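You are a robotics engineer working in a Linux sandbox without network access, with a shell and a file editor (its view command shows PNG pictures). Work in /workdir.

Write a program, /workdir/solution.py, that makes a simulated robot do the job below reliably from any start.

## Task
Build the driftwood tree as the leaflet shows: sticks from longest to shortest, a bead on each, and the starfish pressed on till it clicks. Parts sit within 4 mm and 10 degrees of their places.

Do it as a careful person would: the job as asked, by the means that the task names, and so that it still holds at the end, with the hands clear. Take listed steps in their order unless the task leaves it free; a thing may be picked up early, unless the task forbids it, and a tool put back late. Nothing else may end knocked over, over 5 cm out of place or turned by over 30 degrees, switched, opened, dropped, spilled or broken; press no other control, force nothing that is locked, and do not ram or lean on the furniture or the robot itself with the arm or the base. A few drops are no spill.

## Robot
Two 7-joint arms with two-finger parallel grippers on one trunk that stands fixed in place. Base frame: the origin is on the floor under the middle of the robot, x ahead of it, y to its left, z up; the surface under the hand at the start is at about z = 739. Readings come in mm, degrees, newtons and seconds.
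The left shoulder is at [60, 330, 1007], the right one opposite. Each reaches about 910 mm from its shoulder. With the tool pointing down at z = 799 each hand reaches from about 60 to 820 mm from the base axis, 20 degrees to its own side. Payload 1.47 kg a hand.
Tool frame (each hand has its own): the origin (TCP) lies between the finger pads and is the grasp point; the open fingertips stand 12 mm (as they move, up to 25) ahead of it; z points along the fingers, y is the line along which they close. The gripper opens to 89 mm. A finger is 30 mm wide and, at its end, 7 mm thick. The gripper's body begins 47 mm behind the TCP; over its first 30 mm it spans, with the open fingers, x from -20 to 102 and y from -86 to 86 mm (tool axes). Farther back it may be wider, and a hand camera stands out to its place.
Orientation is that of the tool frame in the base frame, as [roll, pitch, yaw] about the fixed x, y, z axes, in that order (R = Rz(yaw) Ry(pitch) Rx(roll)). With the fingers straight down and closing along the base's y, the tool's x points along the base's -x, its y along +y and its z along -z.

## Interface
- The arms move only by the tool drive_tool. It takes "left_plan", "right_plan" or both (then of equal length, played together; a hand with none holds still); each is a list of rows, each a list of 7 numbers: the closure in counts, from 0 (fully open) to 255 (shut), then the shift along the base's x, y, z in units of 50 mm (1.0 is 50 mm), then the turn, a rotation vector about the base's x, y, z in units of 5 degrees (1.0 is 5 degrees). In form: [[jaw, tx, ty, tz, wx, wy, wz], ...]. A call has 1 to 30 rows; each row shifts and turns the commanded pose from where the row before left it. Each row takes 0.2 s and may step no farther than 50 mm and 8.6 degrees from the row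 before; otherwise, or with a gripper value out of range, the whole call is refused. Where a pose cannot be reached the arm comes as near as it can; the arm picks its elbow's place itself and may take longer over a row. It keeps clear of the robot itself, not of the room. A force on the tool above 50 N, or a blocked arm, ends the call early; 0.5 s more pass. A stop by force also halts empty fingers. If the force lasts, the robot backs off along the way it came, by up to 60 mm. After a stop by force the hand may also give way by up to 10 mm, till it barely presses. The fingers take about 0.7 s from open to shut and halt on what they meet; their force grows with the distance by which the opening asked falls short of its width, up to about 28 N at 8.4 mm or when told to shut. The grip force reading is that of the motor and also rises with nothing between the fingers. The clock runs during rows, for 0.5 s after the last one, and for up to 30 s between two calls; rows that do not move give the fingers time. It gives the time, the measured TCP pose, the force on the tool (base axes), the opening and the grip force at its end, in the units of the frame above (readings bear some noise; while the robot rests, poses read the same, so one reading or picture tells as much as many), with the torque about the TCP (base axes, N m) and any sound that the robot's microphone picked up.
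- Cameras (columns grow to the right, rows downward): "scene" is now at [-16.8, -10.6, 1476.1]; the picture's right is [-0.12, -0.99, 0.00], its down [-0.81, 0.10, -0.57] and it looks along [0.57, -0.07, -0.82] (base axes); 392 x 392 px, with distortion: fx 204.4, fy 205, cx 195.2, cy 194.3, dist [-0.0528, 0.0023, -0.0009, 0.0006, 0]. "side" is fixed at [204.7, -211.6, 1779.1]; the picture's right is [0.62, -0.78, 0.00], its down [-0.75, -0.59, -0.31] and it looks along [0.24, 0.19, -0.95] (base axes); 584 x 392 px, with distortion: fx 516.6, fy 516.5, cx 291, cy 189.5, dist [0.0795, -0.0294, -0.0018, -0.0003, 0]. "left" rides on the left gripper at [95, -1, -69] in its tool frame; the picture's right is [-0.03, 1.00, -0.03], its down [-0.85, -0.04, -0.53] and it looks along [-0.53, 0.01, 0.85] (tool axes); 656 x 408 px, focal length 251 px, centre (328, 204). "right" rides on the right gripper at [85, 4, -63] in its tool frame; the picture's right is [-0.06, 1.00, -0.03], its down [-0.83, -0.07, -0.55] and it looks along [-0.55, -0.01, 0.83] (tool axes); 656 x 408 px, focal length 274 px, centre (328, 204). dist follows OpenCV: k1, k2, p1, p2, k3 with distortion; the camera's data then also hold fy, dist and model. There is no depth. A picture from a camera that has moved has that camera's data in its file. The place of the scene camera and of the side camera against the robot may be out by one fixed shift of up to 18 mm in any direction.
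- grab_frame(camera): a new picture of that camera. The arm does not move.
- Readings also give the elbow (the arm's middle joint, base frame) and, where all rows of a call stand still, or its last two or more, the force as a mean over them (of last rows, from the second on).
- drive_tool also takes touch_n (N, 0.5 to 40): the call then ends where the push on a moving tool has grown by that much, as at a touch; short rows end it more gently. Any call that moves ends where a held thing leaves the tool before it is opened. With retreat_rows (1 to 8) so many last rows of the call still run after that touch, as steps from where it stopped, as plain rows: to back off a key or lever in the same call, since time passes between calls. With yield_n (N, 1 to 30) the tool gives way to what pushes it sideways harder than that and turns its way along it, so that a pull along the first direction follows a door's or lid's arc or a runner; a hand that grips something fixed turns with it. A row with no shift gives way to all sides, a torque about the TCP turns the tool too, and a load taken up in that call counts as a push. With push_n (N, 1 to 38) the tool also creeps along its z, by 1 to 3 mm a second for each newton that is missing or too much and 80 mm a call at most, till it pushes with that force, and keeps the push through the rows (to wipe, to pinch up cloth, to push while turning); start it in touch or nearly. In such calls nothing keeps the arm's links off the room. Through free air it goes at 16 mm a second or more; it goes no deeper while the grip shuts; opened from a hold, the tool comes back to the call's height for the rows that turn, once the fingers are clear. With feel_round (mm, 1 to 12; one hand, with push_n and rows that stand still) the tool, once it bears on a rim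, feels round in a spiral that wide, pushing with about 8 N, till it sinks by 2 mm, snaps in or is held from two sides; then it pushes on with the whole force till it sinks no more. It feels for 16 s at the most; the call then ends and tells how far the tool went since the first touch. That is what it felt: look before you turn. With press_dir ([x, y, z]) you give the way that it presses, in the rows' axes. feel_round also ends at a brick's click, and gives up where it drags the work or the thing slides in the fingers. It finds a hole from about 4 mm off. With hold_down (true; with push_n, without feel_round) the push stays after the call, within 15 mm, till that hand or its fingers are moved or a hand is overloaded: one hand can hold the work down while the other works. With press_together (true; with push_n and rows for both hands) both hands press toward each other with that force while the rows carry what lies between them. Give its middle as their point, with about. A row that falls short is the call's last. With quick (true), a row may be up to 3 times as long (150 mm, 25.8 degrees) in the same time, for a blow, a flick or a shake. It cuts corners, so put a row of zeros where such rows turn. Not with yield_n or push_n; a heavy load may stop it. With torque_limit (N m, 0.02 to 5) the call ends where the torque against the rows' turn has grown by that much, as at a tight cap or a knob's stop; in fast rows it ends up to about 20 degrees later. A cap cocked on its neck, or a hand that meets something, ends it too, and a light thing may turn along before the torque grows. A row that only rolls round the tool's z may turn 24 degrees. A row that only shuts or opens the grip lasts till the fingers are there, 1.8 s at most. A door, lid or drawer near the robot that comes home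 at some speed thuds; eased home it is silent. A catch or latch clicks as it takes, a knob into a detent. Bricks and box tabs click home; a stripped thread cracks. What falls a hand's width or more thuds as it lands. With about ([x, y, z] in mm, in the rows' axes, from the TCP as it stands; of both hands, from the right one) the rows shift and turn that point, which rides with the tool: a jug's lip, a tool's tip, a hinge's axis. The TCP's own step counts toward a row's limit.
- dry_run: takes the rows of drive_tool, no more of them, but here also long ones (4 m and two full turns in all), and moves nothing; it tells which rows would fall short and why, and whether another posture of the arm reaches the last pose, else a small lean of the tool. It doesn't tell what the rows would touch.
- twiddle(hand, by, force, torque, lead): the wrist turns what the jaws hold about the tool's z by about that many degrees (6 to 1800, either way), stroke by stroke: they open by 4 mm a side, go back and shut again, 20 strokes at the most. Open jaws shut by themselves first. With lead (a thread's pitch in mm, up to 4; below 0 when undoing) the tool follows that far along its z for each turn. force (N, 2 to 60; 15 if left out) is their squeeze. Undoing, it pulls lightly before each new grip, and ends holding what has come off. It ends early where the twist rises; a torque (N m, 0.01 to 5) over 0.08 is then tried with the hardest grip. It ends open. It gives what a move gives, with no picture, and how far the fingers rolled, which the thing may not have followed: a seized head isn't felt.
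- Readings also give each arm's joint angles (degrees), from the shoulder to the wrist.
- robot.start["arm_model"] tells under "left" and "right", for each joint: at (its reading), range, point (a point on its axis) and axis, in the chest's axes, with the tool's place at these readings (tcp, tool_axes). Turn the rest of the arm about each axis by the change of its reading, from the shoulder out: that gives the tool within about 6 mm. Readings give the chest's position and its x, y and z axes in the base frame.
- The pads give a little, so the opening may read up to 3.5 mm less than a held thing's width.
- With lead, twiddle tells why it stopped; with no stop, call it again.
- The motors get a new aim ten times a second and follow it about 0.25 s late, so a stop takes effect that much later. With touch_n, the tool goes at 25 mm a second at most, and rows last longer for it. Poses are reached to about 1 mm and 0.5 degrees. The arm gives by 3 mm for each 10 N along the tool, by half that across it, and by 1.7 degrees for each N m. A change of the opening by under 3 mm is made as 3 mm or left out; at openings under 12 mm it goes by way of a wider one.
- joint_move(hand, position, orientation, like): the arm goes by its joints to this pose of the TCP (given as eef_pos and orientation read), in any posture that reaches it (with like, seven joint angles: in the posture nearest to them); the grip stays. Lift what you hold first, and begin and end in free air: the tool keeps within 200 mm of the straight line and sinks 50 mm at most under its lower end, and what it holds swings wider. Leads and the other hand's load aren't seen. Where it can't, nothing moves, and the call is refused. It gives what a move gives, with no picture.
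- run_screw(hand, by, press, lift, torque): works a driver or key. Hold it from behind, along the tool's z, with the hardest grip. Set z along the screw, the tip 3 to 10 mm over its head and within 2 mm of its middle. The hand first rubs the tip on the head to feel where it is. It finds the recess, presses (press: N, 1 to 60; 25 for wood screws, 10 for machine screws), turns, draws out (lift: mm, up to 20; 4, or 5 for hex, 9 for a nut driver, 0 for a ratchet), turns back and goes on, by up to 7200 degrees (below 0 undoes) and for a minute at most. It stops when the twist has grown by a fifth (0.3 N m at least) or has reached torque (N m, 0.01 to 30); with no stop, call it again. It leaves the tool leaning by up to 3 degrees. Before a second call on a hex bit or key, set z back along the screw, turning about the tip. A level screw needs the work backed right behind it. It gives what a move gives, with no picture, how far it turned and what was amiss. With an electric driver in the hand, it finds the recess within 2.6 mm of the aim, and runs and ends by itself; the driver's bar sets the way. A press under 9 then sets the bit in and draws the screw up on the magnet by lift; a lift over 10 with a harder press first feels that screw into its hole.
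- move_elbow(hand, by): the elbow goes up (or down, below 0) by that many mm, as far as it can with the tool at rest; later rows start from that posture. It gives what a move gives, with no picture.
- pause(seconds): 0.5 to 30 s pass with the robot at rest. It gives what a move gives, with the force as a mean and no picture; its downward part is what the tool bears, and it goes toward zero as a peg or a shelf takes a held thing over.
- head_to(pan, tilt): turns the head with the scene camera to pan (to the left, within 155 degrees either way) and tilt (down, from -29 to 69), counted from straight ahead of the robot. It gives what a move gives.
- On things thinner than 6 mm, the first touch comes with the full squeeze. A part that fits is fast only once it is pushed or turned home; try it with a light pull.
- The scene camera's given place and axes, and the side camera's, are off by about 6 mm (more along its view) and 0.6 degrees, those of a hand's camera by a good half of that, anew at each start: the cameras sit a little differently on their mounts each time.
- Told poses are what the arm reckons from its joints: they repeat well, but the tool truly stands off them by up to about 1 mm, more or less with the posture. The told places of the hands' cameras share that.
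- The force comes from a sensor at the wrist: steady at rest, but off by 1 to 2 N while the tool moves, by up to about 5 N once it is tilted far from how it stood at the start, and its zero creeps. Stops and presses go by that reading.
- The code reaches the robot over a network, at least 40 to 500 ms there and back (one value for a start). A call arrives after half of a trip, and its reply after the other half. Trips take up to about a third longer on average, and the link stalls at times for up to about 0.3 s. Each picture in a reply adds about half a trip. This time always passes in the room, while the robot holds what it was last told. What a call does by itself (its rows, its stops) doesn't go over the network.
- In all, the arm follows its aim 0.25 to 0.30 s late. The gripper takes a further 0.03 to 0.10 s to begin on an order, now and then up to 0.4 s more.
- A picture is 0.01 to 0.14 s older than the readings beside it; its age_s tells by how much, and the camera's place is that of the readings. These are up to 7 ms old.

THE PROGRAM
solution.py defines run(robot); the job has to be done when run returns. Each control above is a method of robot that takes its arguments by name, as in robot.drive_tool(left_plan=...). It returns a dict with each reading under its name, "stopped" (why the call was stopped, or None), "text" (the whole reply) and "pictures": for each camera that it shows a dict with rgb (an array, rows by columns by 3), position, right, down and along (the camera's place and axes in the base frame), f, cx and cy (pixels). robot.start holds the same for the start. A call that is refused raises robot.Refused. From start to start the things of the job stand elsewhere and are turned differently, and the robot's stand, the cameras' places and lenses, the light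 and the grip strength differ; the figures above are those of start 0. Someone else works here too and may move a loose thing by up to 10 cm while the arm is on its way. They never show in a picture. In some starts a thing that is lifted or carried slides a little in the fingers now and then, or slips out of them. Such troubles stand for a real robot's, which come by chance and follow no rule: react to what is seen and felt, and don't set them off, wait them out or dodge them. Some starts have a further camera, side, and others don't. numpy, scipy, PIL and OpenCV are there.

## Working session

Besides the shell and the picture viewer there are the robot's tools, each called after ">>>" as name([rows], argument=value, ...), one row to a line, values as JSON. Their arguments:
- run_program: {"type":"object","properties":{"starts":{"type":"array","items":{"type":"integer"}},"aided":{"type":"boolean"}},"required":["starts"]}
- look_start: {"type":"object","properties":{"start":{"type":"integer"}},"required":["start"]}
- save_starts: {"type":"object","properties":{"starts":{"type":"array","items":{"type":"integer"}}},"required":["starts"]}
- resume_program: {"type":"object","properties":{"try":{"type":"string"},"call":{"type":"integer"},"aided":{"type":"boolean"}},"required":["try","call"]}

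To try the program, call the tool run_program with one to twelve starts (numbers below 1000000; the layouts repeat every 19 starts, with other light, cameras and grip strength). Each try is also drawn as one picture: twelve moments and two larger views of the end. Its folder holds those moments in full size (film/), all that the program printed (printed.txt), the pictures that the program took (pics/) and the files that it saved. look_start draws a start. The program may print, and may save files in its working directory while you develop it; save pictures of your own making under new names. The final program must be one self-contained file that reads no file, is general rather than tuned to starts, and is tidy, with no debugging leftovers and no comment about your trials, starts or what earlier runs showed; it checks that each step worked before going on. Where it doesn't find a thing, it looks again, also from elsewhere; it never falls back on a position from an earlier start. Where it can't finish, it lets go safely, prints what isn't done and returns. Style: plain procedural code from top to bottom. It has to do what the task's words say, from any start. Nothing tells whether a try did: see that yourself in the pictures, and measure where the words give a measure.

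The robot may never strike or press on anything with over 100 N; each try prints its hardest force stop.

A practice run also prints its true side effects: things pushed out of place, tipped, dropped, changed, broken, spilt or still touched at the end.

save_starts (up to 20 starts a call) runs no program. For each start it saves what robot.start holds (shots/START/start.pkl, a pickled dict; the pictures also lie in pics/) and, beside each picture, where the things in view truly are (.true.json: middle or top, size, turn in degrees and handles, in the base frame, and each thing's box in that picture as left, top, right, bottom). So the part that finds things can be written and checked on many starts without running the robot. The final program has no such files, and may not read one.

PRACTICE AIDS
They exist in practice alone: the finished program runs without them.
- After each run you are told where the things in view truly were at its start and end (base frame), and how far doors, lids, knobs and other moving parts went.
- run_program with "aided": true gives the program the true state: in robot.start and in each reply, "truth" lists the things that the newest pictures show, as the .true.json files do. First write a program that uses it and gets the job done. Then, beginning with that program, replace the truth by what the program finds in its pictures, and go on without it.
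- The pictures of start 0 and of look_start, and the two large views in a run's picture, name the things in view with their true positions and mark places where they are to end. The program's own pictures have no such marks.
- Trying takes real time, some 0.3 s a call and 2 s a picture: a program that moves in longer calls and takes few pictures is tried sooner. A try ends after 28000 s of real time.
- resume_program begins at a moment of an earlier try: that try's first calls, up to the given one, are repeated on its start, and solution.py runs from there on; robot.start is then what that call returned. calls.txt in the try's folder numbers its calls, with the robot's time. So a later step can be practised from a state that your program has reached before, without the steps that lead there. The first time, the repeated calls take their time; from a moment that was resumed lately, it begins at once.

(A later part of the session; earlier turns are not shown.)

```bash
cd /workdir && cat src/d_find.py
```

```text
# ---------------------------------------------------------------- finding things in pictures

def dark_spot(view, xy, z, reach):
    """The most hole-like spot within reach of xy on the level z, and how much darker it is than all round it."""
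    step, half = 0.5, reach + 7
    light = sample(view, lattice(xy - half, (2 * half, 2 * half), z, step))[..., 2]
    light = cv2.GaussianBlur(light, (0, 0), 1.3 / step)
    around = [np.roll(light, np.int32(np.round(level(a)[:2] * 6.5 / step)), (0, 1)) for a in range(0, 360, 30)]
    inner = np.s_[14:-14, 14:-14]
    depth = (np.mean(around, 0) - light)[inner]
    cell = np.unravel_index(depth.argmax(), depth.shape)
    return xy - reach + np.array(cell) * step, (np.sort(around, 0)[2] - light)[inner][cell]


def spot_parts(view, table):
    """The sticks and beads that lie wholly in view on the table, hole up."""
    z = table + 7
    values = sample(view, lattice(AREA_ORIGIN, AREA_SIZE, z))
    place = camera(view)[0]
    on_table = cv2.erode(convex_hull(bare_table([view], table)), disc(5)) & (values[..., 3] > 0.5)
    found = []
    for colour, tint in tints(values).items():
        for cells in patches((tint > 1) & on_table, 15):
            if not 220 < len(cells) < 10000:
                continue
            part, around = outline(cells + AREA_ORIGIN), surroundings(values, cells, 5)
            slant = (part.xy - place[:2]) / (place[2] - z)
            if around[:, 3].min() < 0.5 or is_table(around).mean() < 0.5 or np.hypot(*slant) > 0.95:
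                continue
            part.warm, part.green = np.median(values[tuple(cells.T)][:, :2], 0)
            if part.length < 28 + 12 * np.hypot(*slant) and part.warm < 0.55:
                part.kind, part.colour = "bead", colour
            elif colour == "white" and 0.35 < part.warm < 0.85 and part.length > 48 and part.breadth < 36 + 10 * np.hypot(*slant):
                part.kind, part.colour = "stick", "wood"
                part.length -= 1.5 + 6 * abs(slant @ level(part.yaw)[:2])  # blur and the end faces add this much
            else:
                continue
            part.hole, depth = dark_spot(view, part.xy, table + HEIGHT[part.kind], 6)
            if depth > 0.08 and apart(part.hole, part.xy) < 4.5:
                part.view, part.slant, part.pixel = view, np.hypot(*slant), project(view, at(part.xy, z))
                part.stray = False
                found.append(part)
    return found


def spot_stray(views, world, model, taken):
    """A stick or bead like the model, however it has come to lie: on its side, against other things or
    at the table's edge. The map taken marks where other things are known to be."""
    values = np.array([sample(view, lattice(AREA_ORIGIN, AREA_SIZE, world.table + 10, CELL)) for view in views])
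    alike = np.exp(-(((values[..., :2] - [model.warm, model.green]) / 0.22) ** 2).sum(-1))
    alike = (alike * values[..., 3]).sum(0) / (values[..., 3].sum(0) + 0.2)
    alike *= np.where(taken, 0.3, np.where(cv2.dilate(np.uint8(world.table_top), disc(2 * TABLE_MARGIN / CELL)), 1, 0.5))
    half = (model.length - 20) / 2 if model.kind == "stick" else 0
    offsets = CELL * (np.dstack(np.indices((141, 141))) - 70)
    scores = []
    for yaw in range(0, 180, 4):
        along, across = offsets @ level(yaw)[:2], offsets @ level(yaw + 90)[:2]
        away = np.hypot(np.maximum(abs(along) - half, 0), across) / world.scale
        core, rim = away < 7, (17 < away) & (away < 23)
        scores.append(cv2.filter2D(alike, -1, core / core.sum() - 0.7 * rim / rim.sum()))
    turn, *cell = np.unravel_index(np.argmax(scores), np.shape(scores))
    stray = changed(model, xy=AREA_ORIGIN + CELL * np.array(cell), yaw=4 * turn, stray=True, match=np.max(scores))
    return stray if stray.match > 0.35 else None


def group_sightings(views, table, within):
    """For each part its sightings in these views, the most upright one first."""
    groups = []
    for part in sorted((part for view in views for part in spot_parts(view, table)), key=lambda part: part.slant):
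        same = [group for group in groups if group[0].colour == part.colour and apart(group[0].xy, part.xy) < within]
        if same:
            same[0].append(part)
        else:
            groups.append([part])
    return groups


def spot_fingertips(views):
    """The pixels at which one camera's views show the outer corners of the open fingertips."""
    step, reach, leg = 0.25, 12, 6
    across, along = np.mgrid[-leg:leg + step:step, -leg:leg + step:step]
    edges = [np.sign(a) * (abs(a) < 1.6) * (b < 0) for a, b in ((across, along), (along, across + 3))]
    across, along = np.mgrid[-reach - leg:reach + leg:step, -reach - leg:reach + leg:step]
    pixels = []
    for tip in FINGERTIPS:
        points = tip + np.dstack([0 * along, np.sign(tip[1]) * across, along])
        light = np.mean([sample(view, view.tcp + points @ view.axes.T)[..., 2] for view in views], 0)
        scores = np.prod([ndimage.correlate(light, edge).clip(0) for edge in edges], 0)
        pixels.append(project(views[0], views[0].tcp + views[0].axes @ points.reshape(-1, 3)[scores.argmax()]))
    return np.array(pixels)


def calibrate(world, views):
    """Finds the table's height and the cameras' mounts that make all sightings of each part agree
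    and that put the fingertips where the pictures show them."""
    per_arm = [[view for view in views if view.arm is arm] for arm in world.arms.values()]
    tips = [(own[0], spot_fingertips(own)) for own in per_arm if own]
    groups = [group for group in group_sightings(views, world.table, 22) if len(group) > 1]
    if len(groups) < 5:
        raise Trouble("too few parts are in sight")

    def misfit(guess):
        world.arms["left"].mount, world.arms["right"].mount, world.table = guess[:6], guess[6:12], guess[12]
        errors = [guess[:12] / np.tile([3, 3, 3, 0.35, 0.35, 0.35], 2)]
        for view, pixels in tips:
            errors.append((project(view, view.tcp + FINGERTIPS @ view.axes.T) - pixels).ravel() / 0.7)
        for group in groups:
            places = np.array([on_level(part.view, part.pixel, world.table + HEIGHT[part.kind] / 2) for part in group])
            errors.append((places - places.mean(0))[:, :2].ravel() / 0.6)
        return np.concatenate(errors)

    rough = optimize.least_squares(misfit, np.r_[np.zeros(12), world.table], loss="soft_l1").x
    misfit(optimize.least_squares(misfit, rough, loss="cauchy").x)


def spot_stone(view, table):
    """The bare stone, if it is wholly in view."""
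    z = table + STONE_HEIGHT / 2
    values = sample(view, lattice(AREA_ORIGIN, AREA_SIZE, z))
    for cells in patches((values[..., 0] > 0.16) & (values[..., 3] > 0.5), 41):
        stone, around = outline(cells + AREA_ORIGIN), surroundings(values, cells, 6)
        if 110 < stone.length < 165 and 90 < stone.breadth and around[:, 3].min() > 0.5 and is_table(around).mean() > 0.7:
            place = camera(view)[0]
            stone.slant, stone.warm = apart(stone.xy, place) / (place[2] - z), np.median(values[tuple(cells.T)][:, 0])
            return stone
    return None


def stone_direction(view, stone, table):
    """The stone's long axis, from both the oval and the squarish part of its outline as seen from above."""
    turns, radii = np.arange(0, 360, 3), np.arange(0.28, 0.6, 0.002) * stone.length
    rays = at(stone.xy, table + STONE_HEIGHT / 2) + radii[:, None] * np.array([[level(stone.yaw + turn)] for turn in turns])
    waves = np.fft.rfft(radii[(sample(view, rays)[..., 0] > 0.6 * stone.warm).argmin(1)])
    return stone.yaw - np.degrees(np.angle(waves[2]) / 2 + np.clip(np.angle(-waves[4]), -0.6, 0.6) / 4) / 2


def redness(values):
    return values[..., 0] / 2 - values[..., 1]


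def star_arms(scale):
    """Points on each of the starfish's five arms about its centre; it spans x and stands along z."""
    arm = np.array([(wide * np.cos(a), thick * np.sin(a), out) for a in np.arange(8) * np.pi / 4
                    for out, wide, thick in ((0, 8, 7), (11, 8, 5.5), (20, 6, 4), (31.5, 2.2, 1.5))])
    return scale * np.array([Rotation.from_euler("y", 72 * n, degrees=True).apply(arm) for n in range(5)])


def fit_star(views, centre, yaws, scale, kind="star"):
    """Shifts and turns a starfish, upright or fallen, till it covers the orange of the views best."""
    crops, arms = [], star_arms(scale) if kind == "star" else star_arms(scale)[..., [2, 0, 1]]
    for view in views:
        reach = 50 * scale * view.lens[0, 0] / np.linalg.norm(centre - view.told_place)
        low = np.int32(np.maximum(project(view, centre) - reach, 0))
        high = np.int32(project(view, centre) + reach)
        red = redness(view.image[low[1]:high[1], low[0]:high[0]] - view.arm.table_colour)
        peak = max(np.percentile(red, 98), 0.5)
        crops.append((view, low, np.clip((red / peak - 0.62) / 0.2, 0, 1)))

    def mismatch(guess):
        points = at(guess, centre[2]) + arms @ Rotation.from_euler("z", guess[2], degrees=True).as_matrix().T
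        overlaps = []
        for view, low, seen in crops:
            drawn = np.zeros(np.array(seen.shape) * 3, np.uint8)
            for pixels in project(view, points):
                cv2.fillConvexPoly(drawn, cv2.convexHull(np.int32((pixels - low) * 3 + 1.5)), 255)
            drawn = cv2.resize(drawn, seen.shape[::-1], interpolation=cv2.INTER_AREA) / 255
            overlaps.append(np.minimum(drawn, seen).sum() / (np.maximum(drawn, seen).sum() + 1))
        return 1 - np.mean(overlaps)

    guess = min((np.r_[centre[:2], yaw] for yaw in yaws), key=mismatch)
    for steps in ((4, 4, 12), (-1.5, -1.5, -4)):
        simplex = guess + np.vstack([np.zeros(3), np.diag(steps)])
        guess = optimize.minimize(mismatch, guess, method="Nelder-Mead",
                                  options={"initial_simplex": simplex, "xatol": 0.1, "maxfev": 120}).x
    return Record(kind=kind, colour="orange", number=0, xy=guess[:2], yaw=guess[2], length=STAR_SPAN * scale,
                  stray=kind != "star", match=1 - mismatch(guess))


def star_foot(world, xy):
    """How high over the table a starfish stands at this place: it is first found on its block."""
    return BLOCK_HEIGHT * world.scale if world.block is None or apart(xy, world.block) < 35 else 0.0


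def star_centre(world, xy, kind="star"):
    height = star_foot(world, xy) + STAR_CENTRE * world.scale if kind == "star" else HEIGHT[kind] * world.scale / 2
    return at(xy, world.table + height)


def top_arm_direction(views, star, world):
    """Which way the arm of a fallen starfish points that lies opposite its brass socket."""
    def brass(yaw):
        socket = star_centre(world, star.xy, star.kind) - 0.8 * STAR_CENTRE * world.scale * level(yaw) + 4 * CIRCLE
        return np.mean([sample(view, socket)[:, :2] for view in views])

    return max(star.yaw + np.arange(0, 360, 72), key=brass)


def spot_star(views, world):
    """The starfish, standing or fallen: the most star-shaped of the orange things."""
    step, fits = 3, []
    for kind, height in (("star", BLOCK_HEIGHT + STAR_CENTRE), ("fallen star", HEIGHT["fallen star"] / 2)):
        points = lattice(AREA_ORIGIN, AREA_SIZE, world.table + height * world.scale, step)
        values = np.array([sample(view, points) for view in views])
        votes = (np.clip((redness(values) - 0.4) / 0.2, 0, 1) * values[..., 3]).sum(0) / (values[..., 3].sum(0) + 1)
        votes = cv2.GaussianBlur(votes, (0, 0), 4 / step)
        for cell in np.argwhere((votes > 0.3) & (votes == ndimage.maximum_filter(votes, 60 // step))):
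            point = star_centre(world, points[tuple(cell)], kind)
            clear = [view for view in views if sample(view, point + star_arms(1.4))[..., 3].min() > 0.5]
            clear = sorted(clear, key=lambda view: apart(view.told_place, point))[:3]
            if clear:
                fits.append(fit_star(clear, point, range(0, 180, 15), world.scale, kind))
                if kind != "star":
                    fits[-1].yaw = top_arm_direction(clear, fits[-1], world)
    fits = [fit for fit in fits if fit.match > 0.6 + 0.1 * fit.stray and on_map(world.first_room, fit.xy) < CLUTTER_HEIGHT]
    return max(fits, key=lambda fit: fit.match, default=None)


def rim_contrast(view, centres, radius):
    """Inside less outside all round level circles about these centres: (..., direction, channel)."""
    inside, outside = (sample(view, centres[..., None, :] + (radius + d) * CIRCLE) for d in (-0.7, 0.7))
    return (inside - outside)[..., :3]


def spot_hole_in_hand(views, kind, scale):
    """Where the held part's hole is from the fingertips' corner, ahead and to the left, and how distinct it is."""
    rims = [(HOLE_RADIUS, HEIGHT[kind]), (HOLE_RADIUS, 0)] + [(WIDTH[kind] / 2, 0.7 * HEIGHT[kind])] * (kind == "bead")
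    shifts = lattice((-8, -1.4), (16.1, 2.9), -GRIP_HEIGHT, 0.2)
    scores = []
    for view in views:
        centres = view.corner + shifts @ np.array([level(view.heading), level(view.heading + 90), UP])
        for radius, height in rims:
            edge = np.linalg.norm(rim_contrast(view, centres + height * scale * UP, radius * scale), axis=-1)
            scores.append((edge / (edge + 0.2)).mean(-1))
    scores = np.mean(scores, 0)
    return shifts.reshape(-1, 3)[scores.argmax(), :2].astype(float), scores.max()


def spot_rod_tip(views, guess, reach, scale):
    """The rod's shiny tip, a small bright disc on which the views agree, and how distinct it is.
    The farther from the guess, the more distinct it has to be."""
    step, half = 0.25, reach + 5
    origin = guess[:2] - half
    places = guess + np.mgrid[-reach:reach:step, -reach:reach:step, -7:7:0.5].reshape(3, -1).T
    scores = 0
    for view in views:
        edge = rim_contrast(view, lattice(origin, (2 * half, 2 * half), guess[2], step), ROD_RADIUS * scale)[..., 2]
        cells = (on_level(view, project(view, places), guess[2])[:, :2] - origin) / step
        scores = scores + ndimage.map_coordinates((edge / (abs(edge) + 0.15)).mean(-1), cells.T, order=1) / len(views)
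    best = np.argmax(scores + 0.25 * np.exp(-((places - guess) ** 2).sum(1) / 25))
    return places[best], scores[best]


def bare_table(views, table):
    """The map of where some view shows the table's top, a cell for each square mm."""
    bare = np.zeros(AREA_SIZE, np.uint8)
    for view in views:
        shown = is_table(cv2.blur(sample(view, lattice(AREA_ORIGIN, AREA_SIZE, table + 5)), (3, 3)))
        for cells in patches(shown, 7):
            if len(cells) > 8000:
                bare[tuple(cells.T)] = 1
    labels, _ = ndimage.label(bare)
    return labels == 1 + np.bincount(labels.ravel(), minlength=2)[1:].argmax()


def spot_leaflet(bare, stone):
    """The middle and direction of the leaflet's lower edge: where the bare table ends behind the stone."""
    columns = np.arange(-110, 111) + int(stone.xy[1] - AREA_ORIGIN[1])
    rows = len(bare) - bare[::-1, columns].argmax(0)
    slope = np.median(rows[100:] - rows[:-100]) / 100
    point = AREA_ORIGIN + [np.median(rows - slope * (columns - columns.mean())), columns.mean()]
    yaw = -np.degrees(np.arctan(slope))
    ends = []
    for side in (90, -90):
        line = point + 25 * level(yaw)[:2] + np.outer(np.arange(400), level(yaw + side)[:2])
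        ends.append(line[ndimage.map_coordinates(bare, (line - AREA_ORIGIN).T, order=0).argmax()])
    return Record(xy=np.mean(ends, 0) - 25 * level(yaw)[:2], yaw=yaw)


def on_leaflet(world, across, upward):
    """Points of the leaflet's sheet, given from its left edge and from its lower one."""
    leaflet, slope = world.leaflet, np.radians(LEAFLET_SLOPE)
    up = level(leaflet.yaw) * np.cos(slope) + UP * np.sin(slope)
    return (at(leaflet.xy, world.table + 3) + (across[..., None] - LEAFLET_SIZE[0] / 2) * level(leaflet.yaw - 90)
            + upward[..., None] * up)


def read_bead_colours(view, world):
    """The colour of the bead that each of the leaflet's steps 2 to 8 calls for."""
    upward, across = np.mgrid[-16:16, -22:22]
    colours = []
    for cell in range(1, 8):
        values = sample(view, on_leaflet(world, across + 73 + 100 * (cell % 4), upward + 262 - 88 * (cell // 4)))
        if values[..., 3].mean() < 0.9:
            return None
        values = cv2.GaussianBlur(values - np.median(values, (0, 1)), (0, 0), 2)
        colours.append("green" if values[..., 1].max() > 0.17 else "blue" if values[..., 0].min() < -0.4 else "white")
    return colours
```

```bash
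cd /workdir && cat src/e_plan.py
```

```text
# ---------------------------------------------------------------- choosing a hand and its way of standing

def seat_height(world, built):
    """How high over the table the tree stands with so many sticks and beads on it."""
    return world.scale * (STONE_HEIGHT + (built + 1) // 2 * HEIGHT["stick"] + built // 2 * HEIGHT["bead"])


def footprint(xy, yaw, length, width):
    """The map's cells under a bar with round ends."""
    mask = np.zeros(np.array(AREA_SIZE) // CELL, np.uint8)
    half = level(yaw)[:2] * max(length - width, 0) / 2
    ends = [np.int32(np.round((xy + way * half - AREA_ORIGIN) / CELL))[::-1].tolist() for way in (1, -1)]
    return cv2.line(mask, *ends, 1, int(round(width / CELL))) > 0


def part_footprint(world, part, margin=0.0):
    length = 0 if part.kind == "bead" else part.length
    return footprint(part.xy, part.yaw, length + 2 * margin, BREADTH[part.kind] * world.scale + 2 * margin)


def tree_heights(world, built):
    """The height map of the stone, the rod and the sticks among the first so many parts."""
    stone, scale = world.stone, world.scale
    heights = sum(footprint(stone.xy, stone.yaw, *(size * scale * STONE_SIZE)) * share * seat_height(world, 0)
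                  for size, share in ((1.02, 0.7), (0.9, 0.3)))
    for number in range((built + 1) // 2):
        cells = footprint(stone.xy, stone.yaw + STICK_TURNS[number], STICK_LENGTHS[number] * scale + 8, 32 * scale)
        heights[cells] = seat_height(world, 2 * number + 1)
    heights[footprint(stone.xy, 0, 0, 26)] = ROD_HEIGHT * scale
    return heights


def map_room(world, bare):
    """Maps the table's free top, and the heights of what stands on it besides the kit."""
    bare = bare[::CELL, ::CELL]
    top = convex_hull(bare)
    kit = cv2.dilate(np.uint8(tree_heights(world, world.built) > 0), disc(24 / CELL)) > 0
    for part in world.loose:
        if part.kind != "star":
            kit |= part_footprint(world, part, 6)
    others = cv2.morphologyEx(cv2.erode(top, disc(24 / CELL)) & np.uint8(~bare & ~kit), cv2.MORPH_OPEN, disc(5))
    heights = cv2.morphologyEx(others, cv2.MORPH_CLOSE, disc(24 / CELL)) * CLUTTER_HEIGHT
    if world.block is not None:
        block = footprint(world.block, 0, 0, 100 * world.scale)
        heights[block] = np.minimum(heights[block], BLOCK_HEIGHT * world.scale)
    offsets = lattice(AREA_ORIGIN, AREA_SIZE, 0, CELL) - at(world.leaflet.xy, 0)
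    behind, beside = offsets @ level(world.leaflet.yaw), offsets @ level(world.leaflet.yaw + 90)
    sheet = (behind > -2) & (abs(beside) < LEAFLET_SIZE[0] / 2 + 4)
    heights[sheet] = np.minimum(8 + behind[sheet] * np.tan(np.radians(LEAFLET_SLOPE)), 265)
    world.room, world.table_top = heights, cv2.erode(top, disc(2 * TABLE_MARGIN / CELL), borderValue=0) > 0


def obstacles(world, built=None, ignored=()):
    """Height maps of all that is in the way (of the tree only if built is given), widened by each of the margins."""
    heights = world.room if built is None else np.maximum(world.room, tree_heights(world, built))
    for part in world.loose:
        if not any(part is other for other in ignored):
            height = HEIGHT[part.kind] * world.scale + (star_foot(world, part.xy) if part.kind == "star" else 0)
            heights = np.maximum(heights, part_footprint(world, part) * height)
    return {margin: (cv2.dilate if margin > 0 else cv2.erode)(np.float32(heights), disc(2 * abs(margin) / CELL))
            for margin in (-4, -2, 0, 2, 4, 8, 18, 30)}


def block_points(xs, ys, zs, step):
    axes = [np.linspace(low, high, int((high - low) / step) + 2) for low, high in (xs, ys, zs)]
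    return np.array(np.meshgrid(*axes)).reshape(3, -1).T


@lru_cache
def hand_points(opening):
    """Points in the tool frame on the fingers, and on the rest of the hand up to the wrist."""
    inner = opening / 2
    finger = block_points((-15, 15), (0, 7), (-15, 25), 5)
    finger[:, 1] = inner + finger[:, 1] * np.interp(finger[:, 2], (-15, 25), (2, 1))
    hand = np.vstack([block_points((-15, 15), (-inner - 20, inner + 20), (-30, -15), 12),
                      block_points((-18, 18), (-inner - 40, inner + 40), (-75, -32), 12),
                      block_points((-22, 30), (-55, 55), (-90, -48), 16),
                      block_points((30, 108), (-25, 25), (-90, -50), 16),
                      block_points((-58, 45), (-45, 45), (-126, -80), 12),
                      block_points((-48, 48), (-48, 48), (-200, -126), 16)])
    return np.vstack([finger, finger * [1, -1, 1]]), hand


def arm_points(arm, pose):
    """Points on the underside of wherever the wrist and the forearm may be, as the elbow swivels."""
    tool, wrist = attitude(*pose[3:])[:, 2], wrist_of(pose)
    span = np.linalg.norm(arm.shoulder - wrist)
    back = (arm.shoulder - wrist) / span
    side = level(bearing(back) + 90)
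    bend = np.arccos(np.clip((span ** 2 + FOREARM ** 2 - UPPER_ARM ** 2) / (2 * span * FOREARM), -1, 1))
    bend += np.radians(FOREARM_KINK)
    centres = []
    for swivel in np.radians([-45, 0, 45]):
        along = back * np.cos(bend) + (np.cross(back, side) * np.cos(swivel) + side * np.sin(swivel)) * np.sin(bend)
        hinge = np.cross(tool, along) / np.linalg.norm(np.cross(tool, along))
        centres += [out * along + way * FOREARM_CRANK * hinge for out in range(0, 200, 45) for way in (-1, 0, 1)]
        centres += [way * WRIST_OFFSET * np.cross(hinge, tool) for way in ((1,) if pose[4] < 35 else (1, -1))]
    bowl = np.array([rim * np.cos(dip) - UP * np.sin(dip) for rim in CIRCLE[::4] for dip in (0.3, 1.1)])
    return (wrist + np.array(centres)[:, None] + ARM_RADIUS * bowl).reshape(-1, 3)


def lift_needed(world, arm, pose, opening, maps):
    """By how much a hand would have to stay above this pose to be clear of everything, also on its way down.
    There is one height map for the fingers, one for the rest of the hand and one for the arm."""
    axes = attitude(*pose[3:])
    groups = [pose[:3] + (points - CORNER) @ axes.T for points in hand_points(round(opening))] + [arm_points(arm, pose)]
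    lift = 0.0
    for points, heights, gap in zip(groups, maps, (2, 4, 6)):
        below = on_map(heights, points)
        lift = max(lift, np.max((world.table + below + gap - points[:, 2])[below > 0], initial=0.0))
    return lift


def strain(arm, pose):
    """How awkward a pose is for the arm; infinite where it is plainly out of reach."""
    wrist = wrist_of(pose)
    span = np.hypot(apart(wrist, arm.shoulder), 170)
    twist = abs(wrap(pose[3] - bearing(wrist - arm.shoulder)))
    if span < 250 or too_far(arm, pose) or twist > 150 or wrist[0] < 110:
        return np.inf
    return ((span - 470) / 170) ** 4 + (twist / 90) ** 2 + (max(0, 260 - wrist[0]) / 100) ** 2


def passing_lean(arm):
    """The least lean at which the rod passes in front of the hand's camera."""
    out, back = arm.eye[0] - CORNER[0], CORNER[2] - arm.eye[2]
    return min(np.degrees(np.arctan2(out, back) + np.arcsin(17.5 / np.hypot(out, back))), 58.5)


def leans_for(world, arm, built):
    """The leans with which the next part can be led down to its seat."""
    if built == STAR_TURN:
        return [36, 46]
    bare_rod = ROD_HEIGHT * world.scale - seat_height(world, built)
    return [passing_lean(arm), 40] if bare_rod < 115 else [passing_lean(arm)]


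def grip_height(world, part):
    """How high over the table the fingertips' corner is when it grips this part."""
    return star_foot(world, part.xy) + STAR_GRIP_HEIGHT if part.kind == "star" else GRIP_HEIGHT


def cheapest(options, count=None):
    return sorted(options, key=lambda option: option.cost)[:count]


def headings_along(part, yaw):
    return range(0, 360, 15) if part.kind == "bead" else (yaw, yaw + 180)


def bad_record(ways, arm, pose):
    """What it adds to the cost of a pose that it was part of these ways, which failed."""
    return sum(2 for way in ways for stance in (way.grip, way.end) if way.arm is arm and abs(stance.pose - pose).max() < 12)


def stances(world, arm, width, place, headings, lean, maps, short=0.0, most_lift=0.0):
    """The ways in which a hand can stand round a part so wide at a place, or that far short of it, best first."""
    found = []
    for heading in headings:
        pose = pose_for(arm, place - short * level(heading), heading, lean)
        cost, fits = strain(arm, pose) + bad_record(world.failed, arm, pose), []
        if cost == np.inf or too_far(arm, raised(pose, carry_height(world) if most_lift else pose[2] + HOVER)):
            continue
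        for slack, margins, penalty in CLEARANCES:
            opening = width * world.scale + slack
            lift = lift_needed(world, arm, pose, opening, [maps[margin] for margin in margins])
            if lift > most_lift:
                break
            fits.append(Record(cost=cost + penalty + 3 * (lift > 0) + lift / 10, pose=pose, short=short,
                               opening=opening, lift=lift))
        found += cheapest(fits, 1)
    return cheapest(found)


def grips(world, arm, part, lean, maps, short=0.0, headings=None):
    dip = 2 * CORNER[0] * np.sin(np.radians(min(lean, 0)))  # leaning back, the other corner is the lower one
    place = at(part.xy, world.table + grip_height(world, part) + dip)
    return stances(world, arm, WIDTH[part.kind], place, headings or headings_along(part, part.yaw), lean, maps, short)


def wanted_yaw(world, built):
    return world.stone.yaw + (STICK_TURNS[built // 2] if built < STAR_TURN else 0)


def placings(world, part, built):
    """For each arm and lean, the ways to stand at the seat of the next part."""
    maps = obstacles(world, ignored=[part])
    seat = at(world.stone.xy, world.table + seat_height(world, built) + GRIP_HEIGHT)
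    headings = headings_along(part, wanted_yaw(world, built))
    return [(arm, lean, stances(world, arm, WIDTH[part.kind], seat, headings, lean, maps, most_lift=60))
            for arm in world.arms.values() for lean in leans_for(world, arm, built)]


def ways_to_tree(world, part, ends, maps):
    """The ways to take a part from where it lies to the tree in one grip."""
    return [Record(arm=arm, part=part, grip=grip, end=end, laid=None, cost=grip.cost + end.cost + 0.3 * arm.parked)
            for arm, lean, stands in ends if stands
            for grip in grips(world, arm, part, lean, maps)[:5:2] for end in stands[:2]]


def righting_grips(world, arm, star, maps):
    """The ways to grip a fallen starfish by the tips of its legs, its socket pointing ahead."""
    return grips(world, arm, star, RIGHTING_LEAN, maps, -STAR_TOES * world.scale - 1.5, [star.yaw + 180])


def loose_grips(world, arm, part, maps):
    """The ways to grip a part only to lay it elsewhere: with any lean, and a stick also off its middle."""
    if part.kind == "fallen star":
        return cheapest(grip for lean, middle in PAD_MIDDLE.items() for turn, way in ((0, 1), (180, -1)) for grip in
                        grips(world, arm, part, lean, maps, middle + way * STAR_TOES * world.scale,
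                              [part.yaw + turn + other_arm for other_arm in (0, 144, -144)]))
    found, shares = [], [0, 0.15, 0.3] + [0.5 - 8 / part.length] * part.stray if part.kind == "stick" else [0]
    for lean, middle in PAD_MIDDLE.items():
        for share in shares:
            for grip in grips(world, arm, part, lean, maps, middle + share * part.length)[:2]:
                grip.cost += abs(30 - lean) / 40 + 3 * share
                found.append(grip)
    return cheapest(found)


def layings(world, arm, part, grip, laid, maps):
    """The ways to stand when a part that was taken with this grip is laid down, or a fallen starfish stood up."""
    if laid.kind == part.kind:
        headings = [grip.pose[3] + laid.yaw - part.yaw] if part.kind == "fallen star" else None
        return grips(world, arm, laid, grip.pose[4], maps, grip.short, headings)
    lean = RIGHTING_LEAN - 90
    foot = star_centre(world, part.xy, part.kind) - STAR_CENTRE * world.scale * level(part.yaw)
    ahead, _, above = attitude(0, lean) @ attitude(*grip.pose[3:]).T @ (foot - grip.pose[:3])
    return stances(world, arm, STAR_SPAN + 4, at(laid.xy, world.table - above), (laid.yaw + 90, laid.yaw - 90), lean, maps, ahead)


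def free_places(world, part, maps, away_from=None):
    """The part as it would lie at each free place of the table, the handiest places first."""
    spots = np.vstack([part.xy, np.mgrid[300:700:20, -360:400:20].reshape(2, -1).T])
    reach = np.linspace(-0.5, 0.5, 15)[:, None] * (part.length - 20 if part.kind != "bead" else 0)
    yaws = {"bead": [0], "fallen star": range(0, 360, 30)}.get(part.kind, range(0, 180, 15))
    free = world.table_top & (maps[30] == 0)
    if away_from:
        free &= ~part_footprint(world, away_from, ELBOW_ROOM)
    for xy in sorted(spots, key=lambda xy: apart(xy, part.xy) + 1.5 * apart(xy, (470, 0))):
        for yaw in yaws:
            if on_map(free, xy + reach * level(yaw)[:2]).all():
                yield changed(part, xy=xy, yaw=yaw, stray=part.kind == "fallen star", match=0)


def ways_aside(world, part, built, away_from=None):
    """The ways to lay a part down elsewhere, so that it can go on a tree of so many parts in one grip, or
    else be stood up. The worse the best one found, the longer the search goes on."""
    def for_both(find, thing, maps):
        return [(arm, grip) for arm in world.arms.values() for grip in find(world, arm, thing, maps)[:3]]

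    now, then = obstacles(world, world.built, [part]), obstacles(world, built, [part])
    starts = [start for start in for_both(righting_grips, part, now) if start[1].cost < 5] if part.kind == "fallen star" else []
    afterward = changed(part, kind="star") if starts else part
    starts, ends, ways = starts or for_both(loose_grips, part, now), placings(world, part, built), []
    for laid in free_places(world, afterward, then, away_from) if starts else ():
        onwards = [grip for _, grip in for_both(righting_grips, laid, then)] if laid.stray else ways_to_tree(world, laid, ends, then)
        for onward in cheapest(onwards, 1):
            cost = DETOUR_COST + onward.cost + apart(laid.xy, part.xy) / 300
            ways += cheapest([Record(arm=arm, part=part, grip=grip, end=end, laid=laid, cost=cost + grip.cost + end.cost)
                              for arm, grip in starts
                              for end in layings(world, arm, part, grip, laid, now)[:1]], 2)
        if len(ways) > 30 * max(1, min((way.cost - way.grip.cost - DETOUR_COST for way in ways), default=0)):
            break
    return ways


def lift_along(world, way, poses, margins, loaded=True):
    """By how much a path would have to be raised for the hand, and the way's part in it, to clear everything."""
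    maps = obstacles(world, world.built, [way.part])
    lifts = []
    for pose in np.vstack([np.linspace(start, goal, 20) for start, goal in zip(poses, poses[1:])]):
        load = footprint((pose[:3] + way.grip.short * level(pose[3]))[:2], pose[3], way.part.length, WIDTH["stick"])
        lifts += [world.table + loaded * maps[margins[0]][load].max(initial=0) - pose[2],
                  lift_needed(world, way.arm, pose, way.grip.opening, [maps[margin] for margin in margins])]
    return max(lifts)


def passage_height(world, way):
    """How high the corner has to go to carry the part over to its new place."""
    if not way.laid:
        return carry_height(world)
    poses = [way.grip.pose, way.end.pose]
    return min(max(pose[2] for pose in poses) + lift_along(world, way, poses, (30, 30, 30)) + 25, carry_height(world))


def rod_tip(world):
    """Where the last few sightings put the rod's tip."""
    return np.median(world.tips[-5:], 0)


def aiming_poses(world, heading, lean):
    """Poses to both sides of the rod's tip, from which the camera sees it past the held part."""
    middle = rod_tip(world) + (38 if world.built == STAR_TURN else 28) * UP - 25 * level(heading)
    return [np.r_[middle + side * level(heading + 90), heading, lean] for side in (38, -38)]


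def approach(world, ways):
    """Brings a hand over its part for the best of these ways that the arm can follow, and gives that way.
    Ways like one that it cannot follow count as worse."""
    def cost(way):
        return way.cost + sum(bad_record(dead_ends, way.arm, stance.pose) for stance in (way.grip, way.end))

    dead_ends = []
    for _ in range(min(len(ways), 12)):
        way = min((way for way in ways if not any(way is bad for bad in dead_ends)), key=cost)
        arm, grip, end, high = way.arm, way.grip.pose, way.end.pose, passage_height(world, way)
        hover = raised(grip, grip[2] + HOVER)
        descent = way_up(arm, hover, swing_height(world))[::-1] + [hover]
        carrying = [over(arm, end, high)] if way.laid else aiming_poses(world, *end[3:])
        if lift_along(world, way, descent, (0, 0, 4), not way.part.stray) <= 0:
            make_room_for(world, arm)
            if swing_to(world, arm, descent[0]) and can_reach(arm, [hover, grip, over(arm, grip, high), *carrying, end]):
                return way
        dead_ends.append(way)
        world.failed.append(way)
    return None
```

```bash
cd /workdir && cat src/f_look.py src/h_run.py
```

```text
# ---------------------------------------------------------------- looking round

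def look(arm):
    return make_view(arm, arm.robot.grab_frame(camera=arm.name)["pictures"][arm.name])


def look_wide(arm):
    if arm.jaw:
        set_jaw(arm, FULL_OPENING)
        rest(arm, 1)
    return look(arm)


def look_from(world, xy, headings=range(0, 360, 30), lean=32):
    """A view with a hand's camera over this place, taken by whichever arm gets there more easily."""
    options = []
    for arm in world.arms.values():
        for heading in headings:
            corner = at(xy - (attitude(heading, lean) @ (arm.eye - CORNER))[:2], swing_height(world))
            pose = over(arm, pose_for(arm, corner, heading, lean), corner[2])
            options.append((strain(arm, pose) + arm.parked + apart(pose, corner) / 10, arm, pose))
    for _, arm, pose in sorted(options, key=lambda option: option[0])[:8]:
        make_room_for(world, arm)
        if swing_to(world, arm, pose):
            return look_wide(arm)
    raise Trouble("no camera gets to where it has to look")


def sweep(world, aside):
    """Views of the whole work area from both hands; aside shifts the places they are taken from."""
    views = []
    for arm in world.arms.values():
        rise(arm, swing_height(world))
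    for arm in sorted(world.arms.values(), key=lambda arm: arm.parked):
        make_room_for(world, arm)
        own = []
        for x, y, heading, lean in SURVEY_POSES:
            pose = np.array([x + aside, SIDE[arm.name] * (y + aside), swing_height(world), SIDE[arm.name] * heading, lean])
            if swing_to(world, arm, pose):
                own.append(look_wide(arm))
        if own:
            learn_table_colour(arm, own, world.table)
        views += own
    return views


def update_parts(world, views):
    """Brings the list of loose parts up to date with what these views show."""
    seen = [group[0] for group in group_sightings(views, world.table, 10)]
    for part in seen:
        part.xy = part.hole
        part.number = abs(STICK_LENGTHS * world.scale - part.length).argmin() if part.kind == "stick" else None
    star = spot_star(views, world)
    if star and all(star.match > old.match for old in world.loose if old.colour == "orange"):
        seen.append(star)
        world.block = star.xy if world.block is None else world.block

    def outdated(old):
        middle = at(old.xy, world.table + grip_height(world, old) + 7) + 7 * CIRCLE
        return (any(new.colour == old.colour and (apart(new.xy, old.xy) < 15 if old.kind == "bead" else new.number == old.number)
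                    for new in seen) or any(is_table(sample(view, middle)).mean() > 0.6 for view in views))

    world.loose = seen + [old for old in world.loose if not outdated(old)]


def find_stone(world, views):
    """Finds the bare stone in these views and measures it in one more, from straight above."""
    stones = [stone for stone in (spot_stone(view, world.table) for view in views) if stone]
    if not stones:
        return
    views.append(look_from(world, min(stones, key=lambda stone: stone.slant).xy))
    stone = spot_stone(views[-1], world.table)
    if stone:
        stone.yaw = stone_direction(views[-1], stone, world.table)
        world.stone, world.top, world.tips = stone, stone, [at(stone.xy, world.table + ROD_HEIGHT * world.scale)]


def first_survey(world, aside):
    """Finds the table, the kit and the leaflet, and reads the leaflet."""
    views = sweep(world, aside)
    calibrate(world, views)
    lengths = [group[0].length for group in group_sightings(views, world.table, 10) if group[0].kind == "stick"]
    if len(lengths) < 4:
        raise Trouble("the sticks are not in sight")
    world.scale = min(np.arange(0.88, 1.22, 0.002),
                      key=lambda scale: np.abs(np.subtract.outer(lengths, STICK_LENGTHS * scale)).min(1).sum())
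    world.stone, world.loose, world.block, world.first_room = None, [], None, np.zeros((1, 1))
    find_stone(world, views)
    if not world.stone:
        raise Trouble("the stone is not in sight")
    update_parts(world, views)
    bare = bare_table(views, world.table)
    world.leaflet = spot_leaflet(bare, world.stone)
    map_room(world, bare)
    front = world.leaflet.xy - (120 + aside) * level(world.leaflet.yaw)[:2]
    colours = read_bead_colours(look_from(world, front, world.leaflet.yaw + np.array([-15, 0, 15]), 58), world)
    if len(world.loose) != PART_COUNT:
        raise Trouble(f"{len(world.loose)} parts are in sight instead of {PART_COUNT}")
    if sorted(colours or []) != sorted(part.colour for part in world.loose if part.kind == "bead"):
        raise Trouble("the beads on the leaflet are not those on the table")
    world.colours, world.kit, world.first_room = colours, list(world.loose), world.room


def parts_for(world, built, among):
    """Those among some parts that would do as the next one on a tree of so many."""
    if built == STAR_TURN:
        return [part for part in among if part.colour == "orange"]
    if built % 2:
        return [part for part in among if part.colour == world.colours[built // 2]]
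    return [part for part in among if part.kind == "stick" and part.number == built // 2]


def is_on_tree(world, part):
    """Whether a look at the tree shows this part on top, rather than the one before it."""
    view = look_from(world, world.stone.xy - [50, 0])
    if part.kind == "star":
        centre = rod_tip(world) + UP * (STAR_CENTRE - SOCKET_DEPTH) * world.scale
        return fit_star([view], centre, range(0, 180, 15), world.scale).match > 0.5
    ring = at(world.stone.xy, world.table + seat_height(world, world.built + 1)) + 7.5 * CIRCLE
    warm = np.median(sample(view, ring)[:, 0])
    return abs(warm - part.warm) < abs(warm - world.top.warm)


def look_again(world, setbacks, way):
    """After a first setback a look from over its place, after further ones over the whole table."""
    if setbacks == 1 and way:
        update_parts(world, [look_from(world, way.part.xy)])
        return
    views = sweep(world, 35 * (setbacks % 3 - 1))
    if not world.built:
        find_stone(world, views)
    update_parts(world, views)
    if world.built < STAR_TURN and not parts_for(world, world.built, world.loose):
        taken = world.first_room + tree_heights(world, world.built) > 0
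        for part in world.loose:
            taken |= part_footprint(world, part, 2)
        stray = spot_stray(views, world, parts_for(world, world.built, world.kit)[0], taken)
        world.loose += [stray] if stray else []
    map_room(world, bare_table(views, world.table))


# ---------------------------------------------------------------- the job

def last_turn(world, part):
    """How many parts the tree will have, at the most, when this one is due."""
    return max((built for built in range(PART_COUNT) if parts_for(world, built, [part])), default=0)


def is_shut_in(world, part):
    """Whether the branches will keep the hands from a part by the time of its turn."""
    turn = last_turn(world, part)
    if part.kind == "star" or turn <= world.built or apart(part.xy, world.stone.xy) > 220:
        return False
    maps = obstacles(world, turn, [other for other in world.loose if other.kind != "star"])
    covered = (tree_heights(world, turn)[part_footprint(world, part, 4)] > seat_height(world, 0) + 1).any()
    return covered or all(grip.cost > 7 for arm in world.arms.values() for grip in loose_grips(world, arm, part, maps))


def choose_way(world):
    """Decides what to move next and brings a hand over it: a part that the next stick would shut in,
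    else the part that is due, to the tree or to a better place, else a part that lies in its way."""
    if world.built in (0, 2, 4):
        for part in world.loose:
            way = is_shut_in(world, part) and approach(world, ways_aside(world, part, last_turn(world, part)))
            if way:
                return way
    parts = parts_for(world, world.built, world.loose)
    if not parts:
        raise Trouble("the next part is not in sight")
    ways = [way for part in parts if not part.stray for way in
            ways_to_tree(world, part, placings(world, part, world.built), obstacles(world, world.built, [part]))]
    way = (approach(world, [way for way in ways if way.cost < DETOUR_COST + 3])
           or approach(world, ways + ways_aside(world, parts[0], world.built)))
    for other in sorted(world.loose, key=lambda other: apart(other.xy, parts[0].xy))[1:]:
        if not way and other.kind != "star" and (part_footprint(world, other) & part_footprint(world, parts[0], 0.8 * ELBOW_ROOM)).any():
            way = approach(world, ways_aside(world, other, last_turn(world, other), away_from=parts[0]))
    if not way:
        raise Trouble(f"no hand can get at the next {parts[0].kind}")
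    return way


def take_stock(world, setbacks, way):
    """After a setback, on the given way if any: finds out where things are now."""
    make_safe(world)
    if world.carried and is_on_tree(world, world.carried):
        count_in(world, world.carried)
    elif world.colours:
        world.carried, world.loose = None, without(world.loose, way and way.part)
        look_again(world, setbacks, way)


def build(world):
    """Surveys the table and builds the tree, taking stock anew after each setback."""
    setbacks, detours, way = 0, 0, None
    while not world.clicked and setbacks < 8 and detours < 12:
        try:
            if setbacks:
                take_stock(world, setbacks, way)
            way = None
            if not world.colours:
                first_survey(world, 35 * ((setbacks + 1) % 3 - 1))
            elif world.built == PART_COUNT:
                press_from_above(world)
            else:
                way = choose_way(world)
                if way.laid:
                    lay_aside(world, way)
                else:
                    add_to_tree(world, way)
                detours = detours + 1 if way.laid else 0
            setbacks = 0
        except Trouble as trouble:
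            print(f"Setback: {trouble}.")
            setbacks += 1
            world.failed += [way] if way else []


def run(robot):
    world = Record(arms={name: make_arm(robot, name) for name in HANDS}, table=739.0, scale=1.16, colours=None,
                   built=0, loose=[], held=None, carried=None, failed=[], seat_error=0.0, topped=False, clicked=False)
    build(world)
    try:
        make_safe(world)
        for arm in world.arms.values():
            park(world, arm)
    except Trouble as trouble:
        print(f"The hands may not be clear: {trouble}.")
    if world.clicked:
        print("The tree is built.")
    elif world.built == PART_COUNT:
        print("Not done: the starfish is on the rod but has not clicked home.")
    else:
        print(f"Not done: {7 - (world.built + 1) // 2} sticks, {7 - world.built // 2} beads and the starfish are not on the tree.")
```

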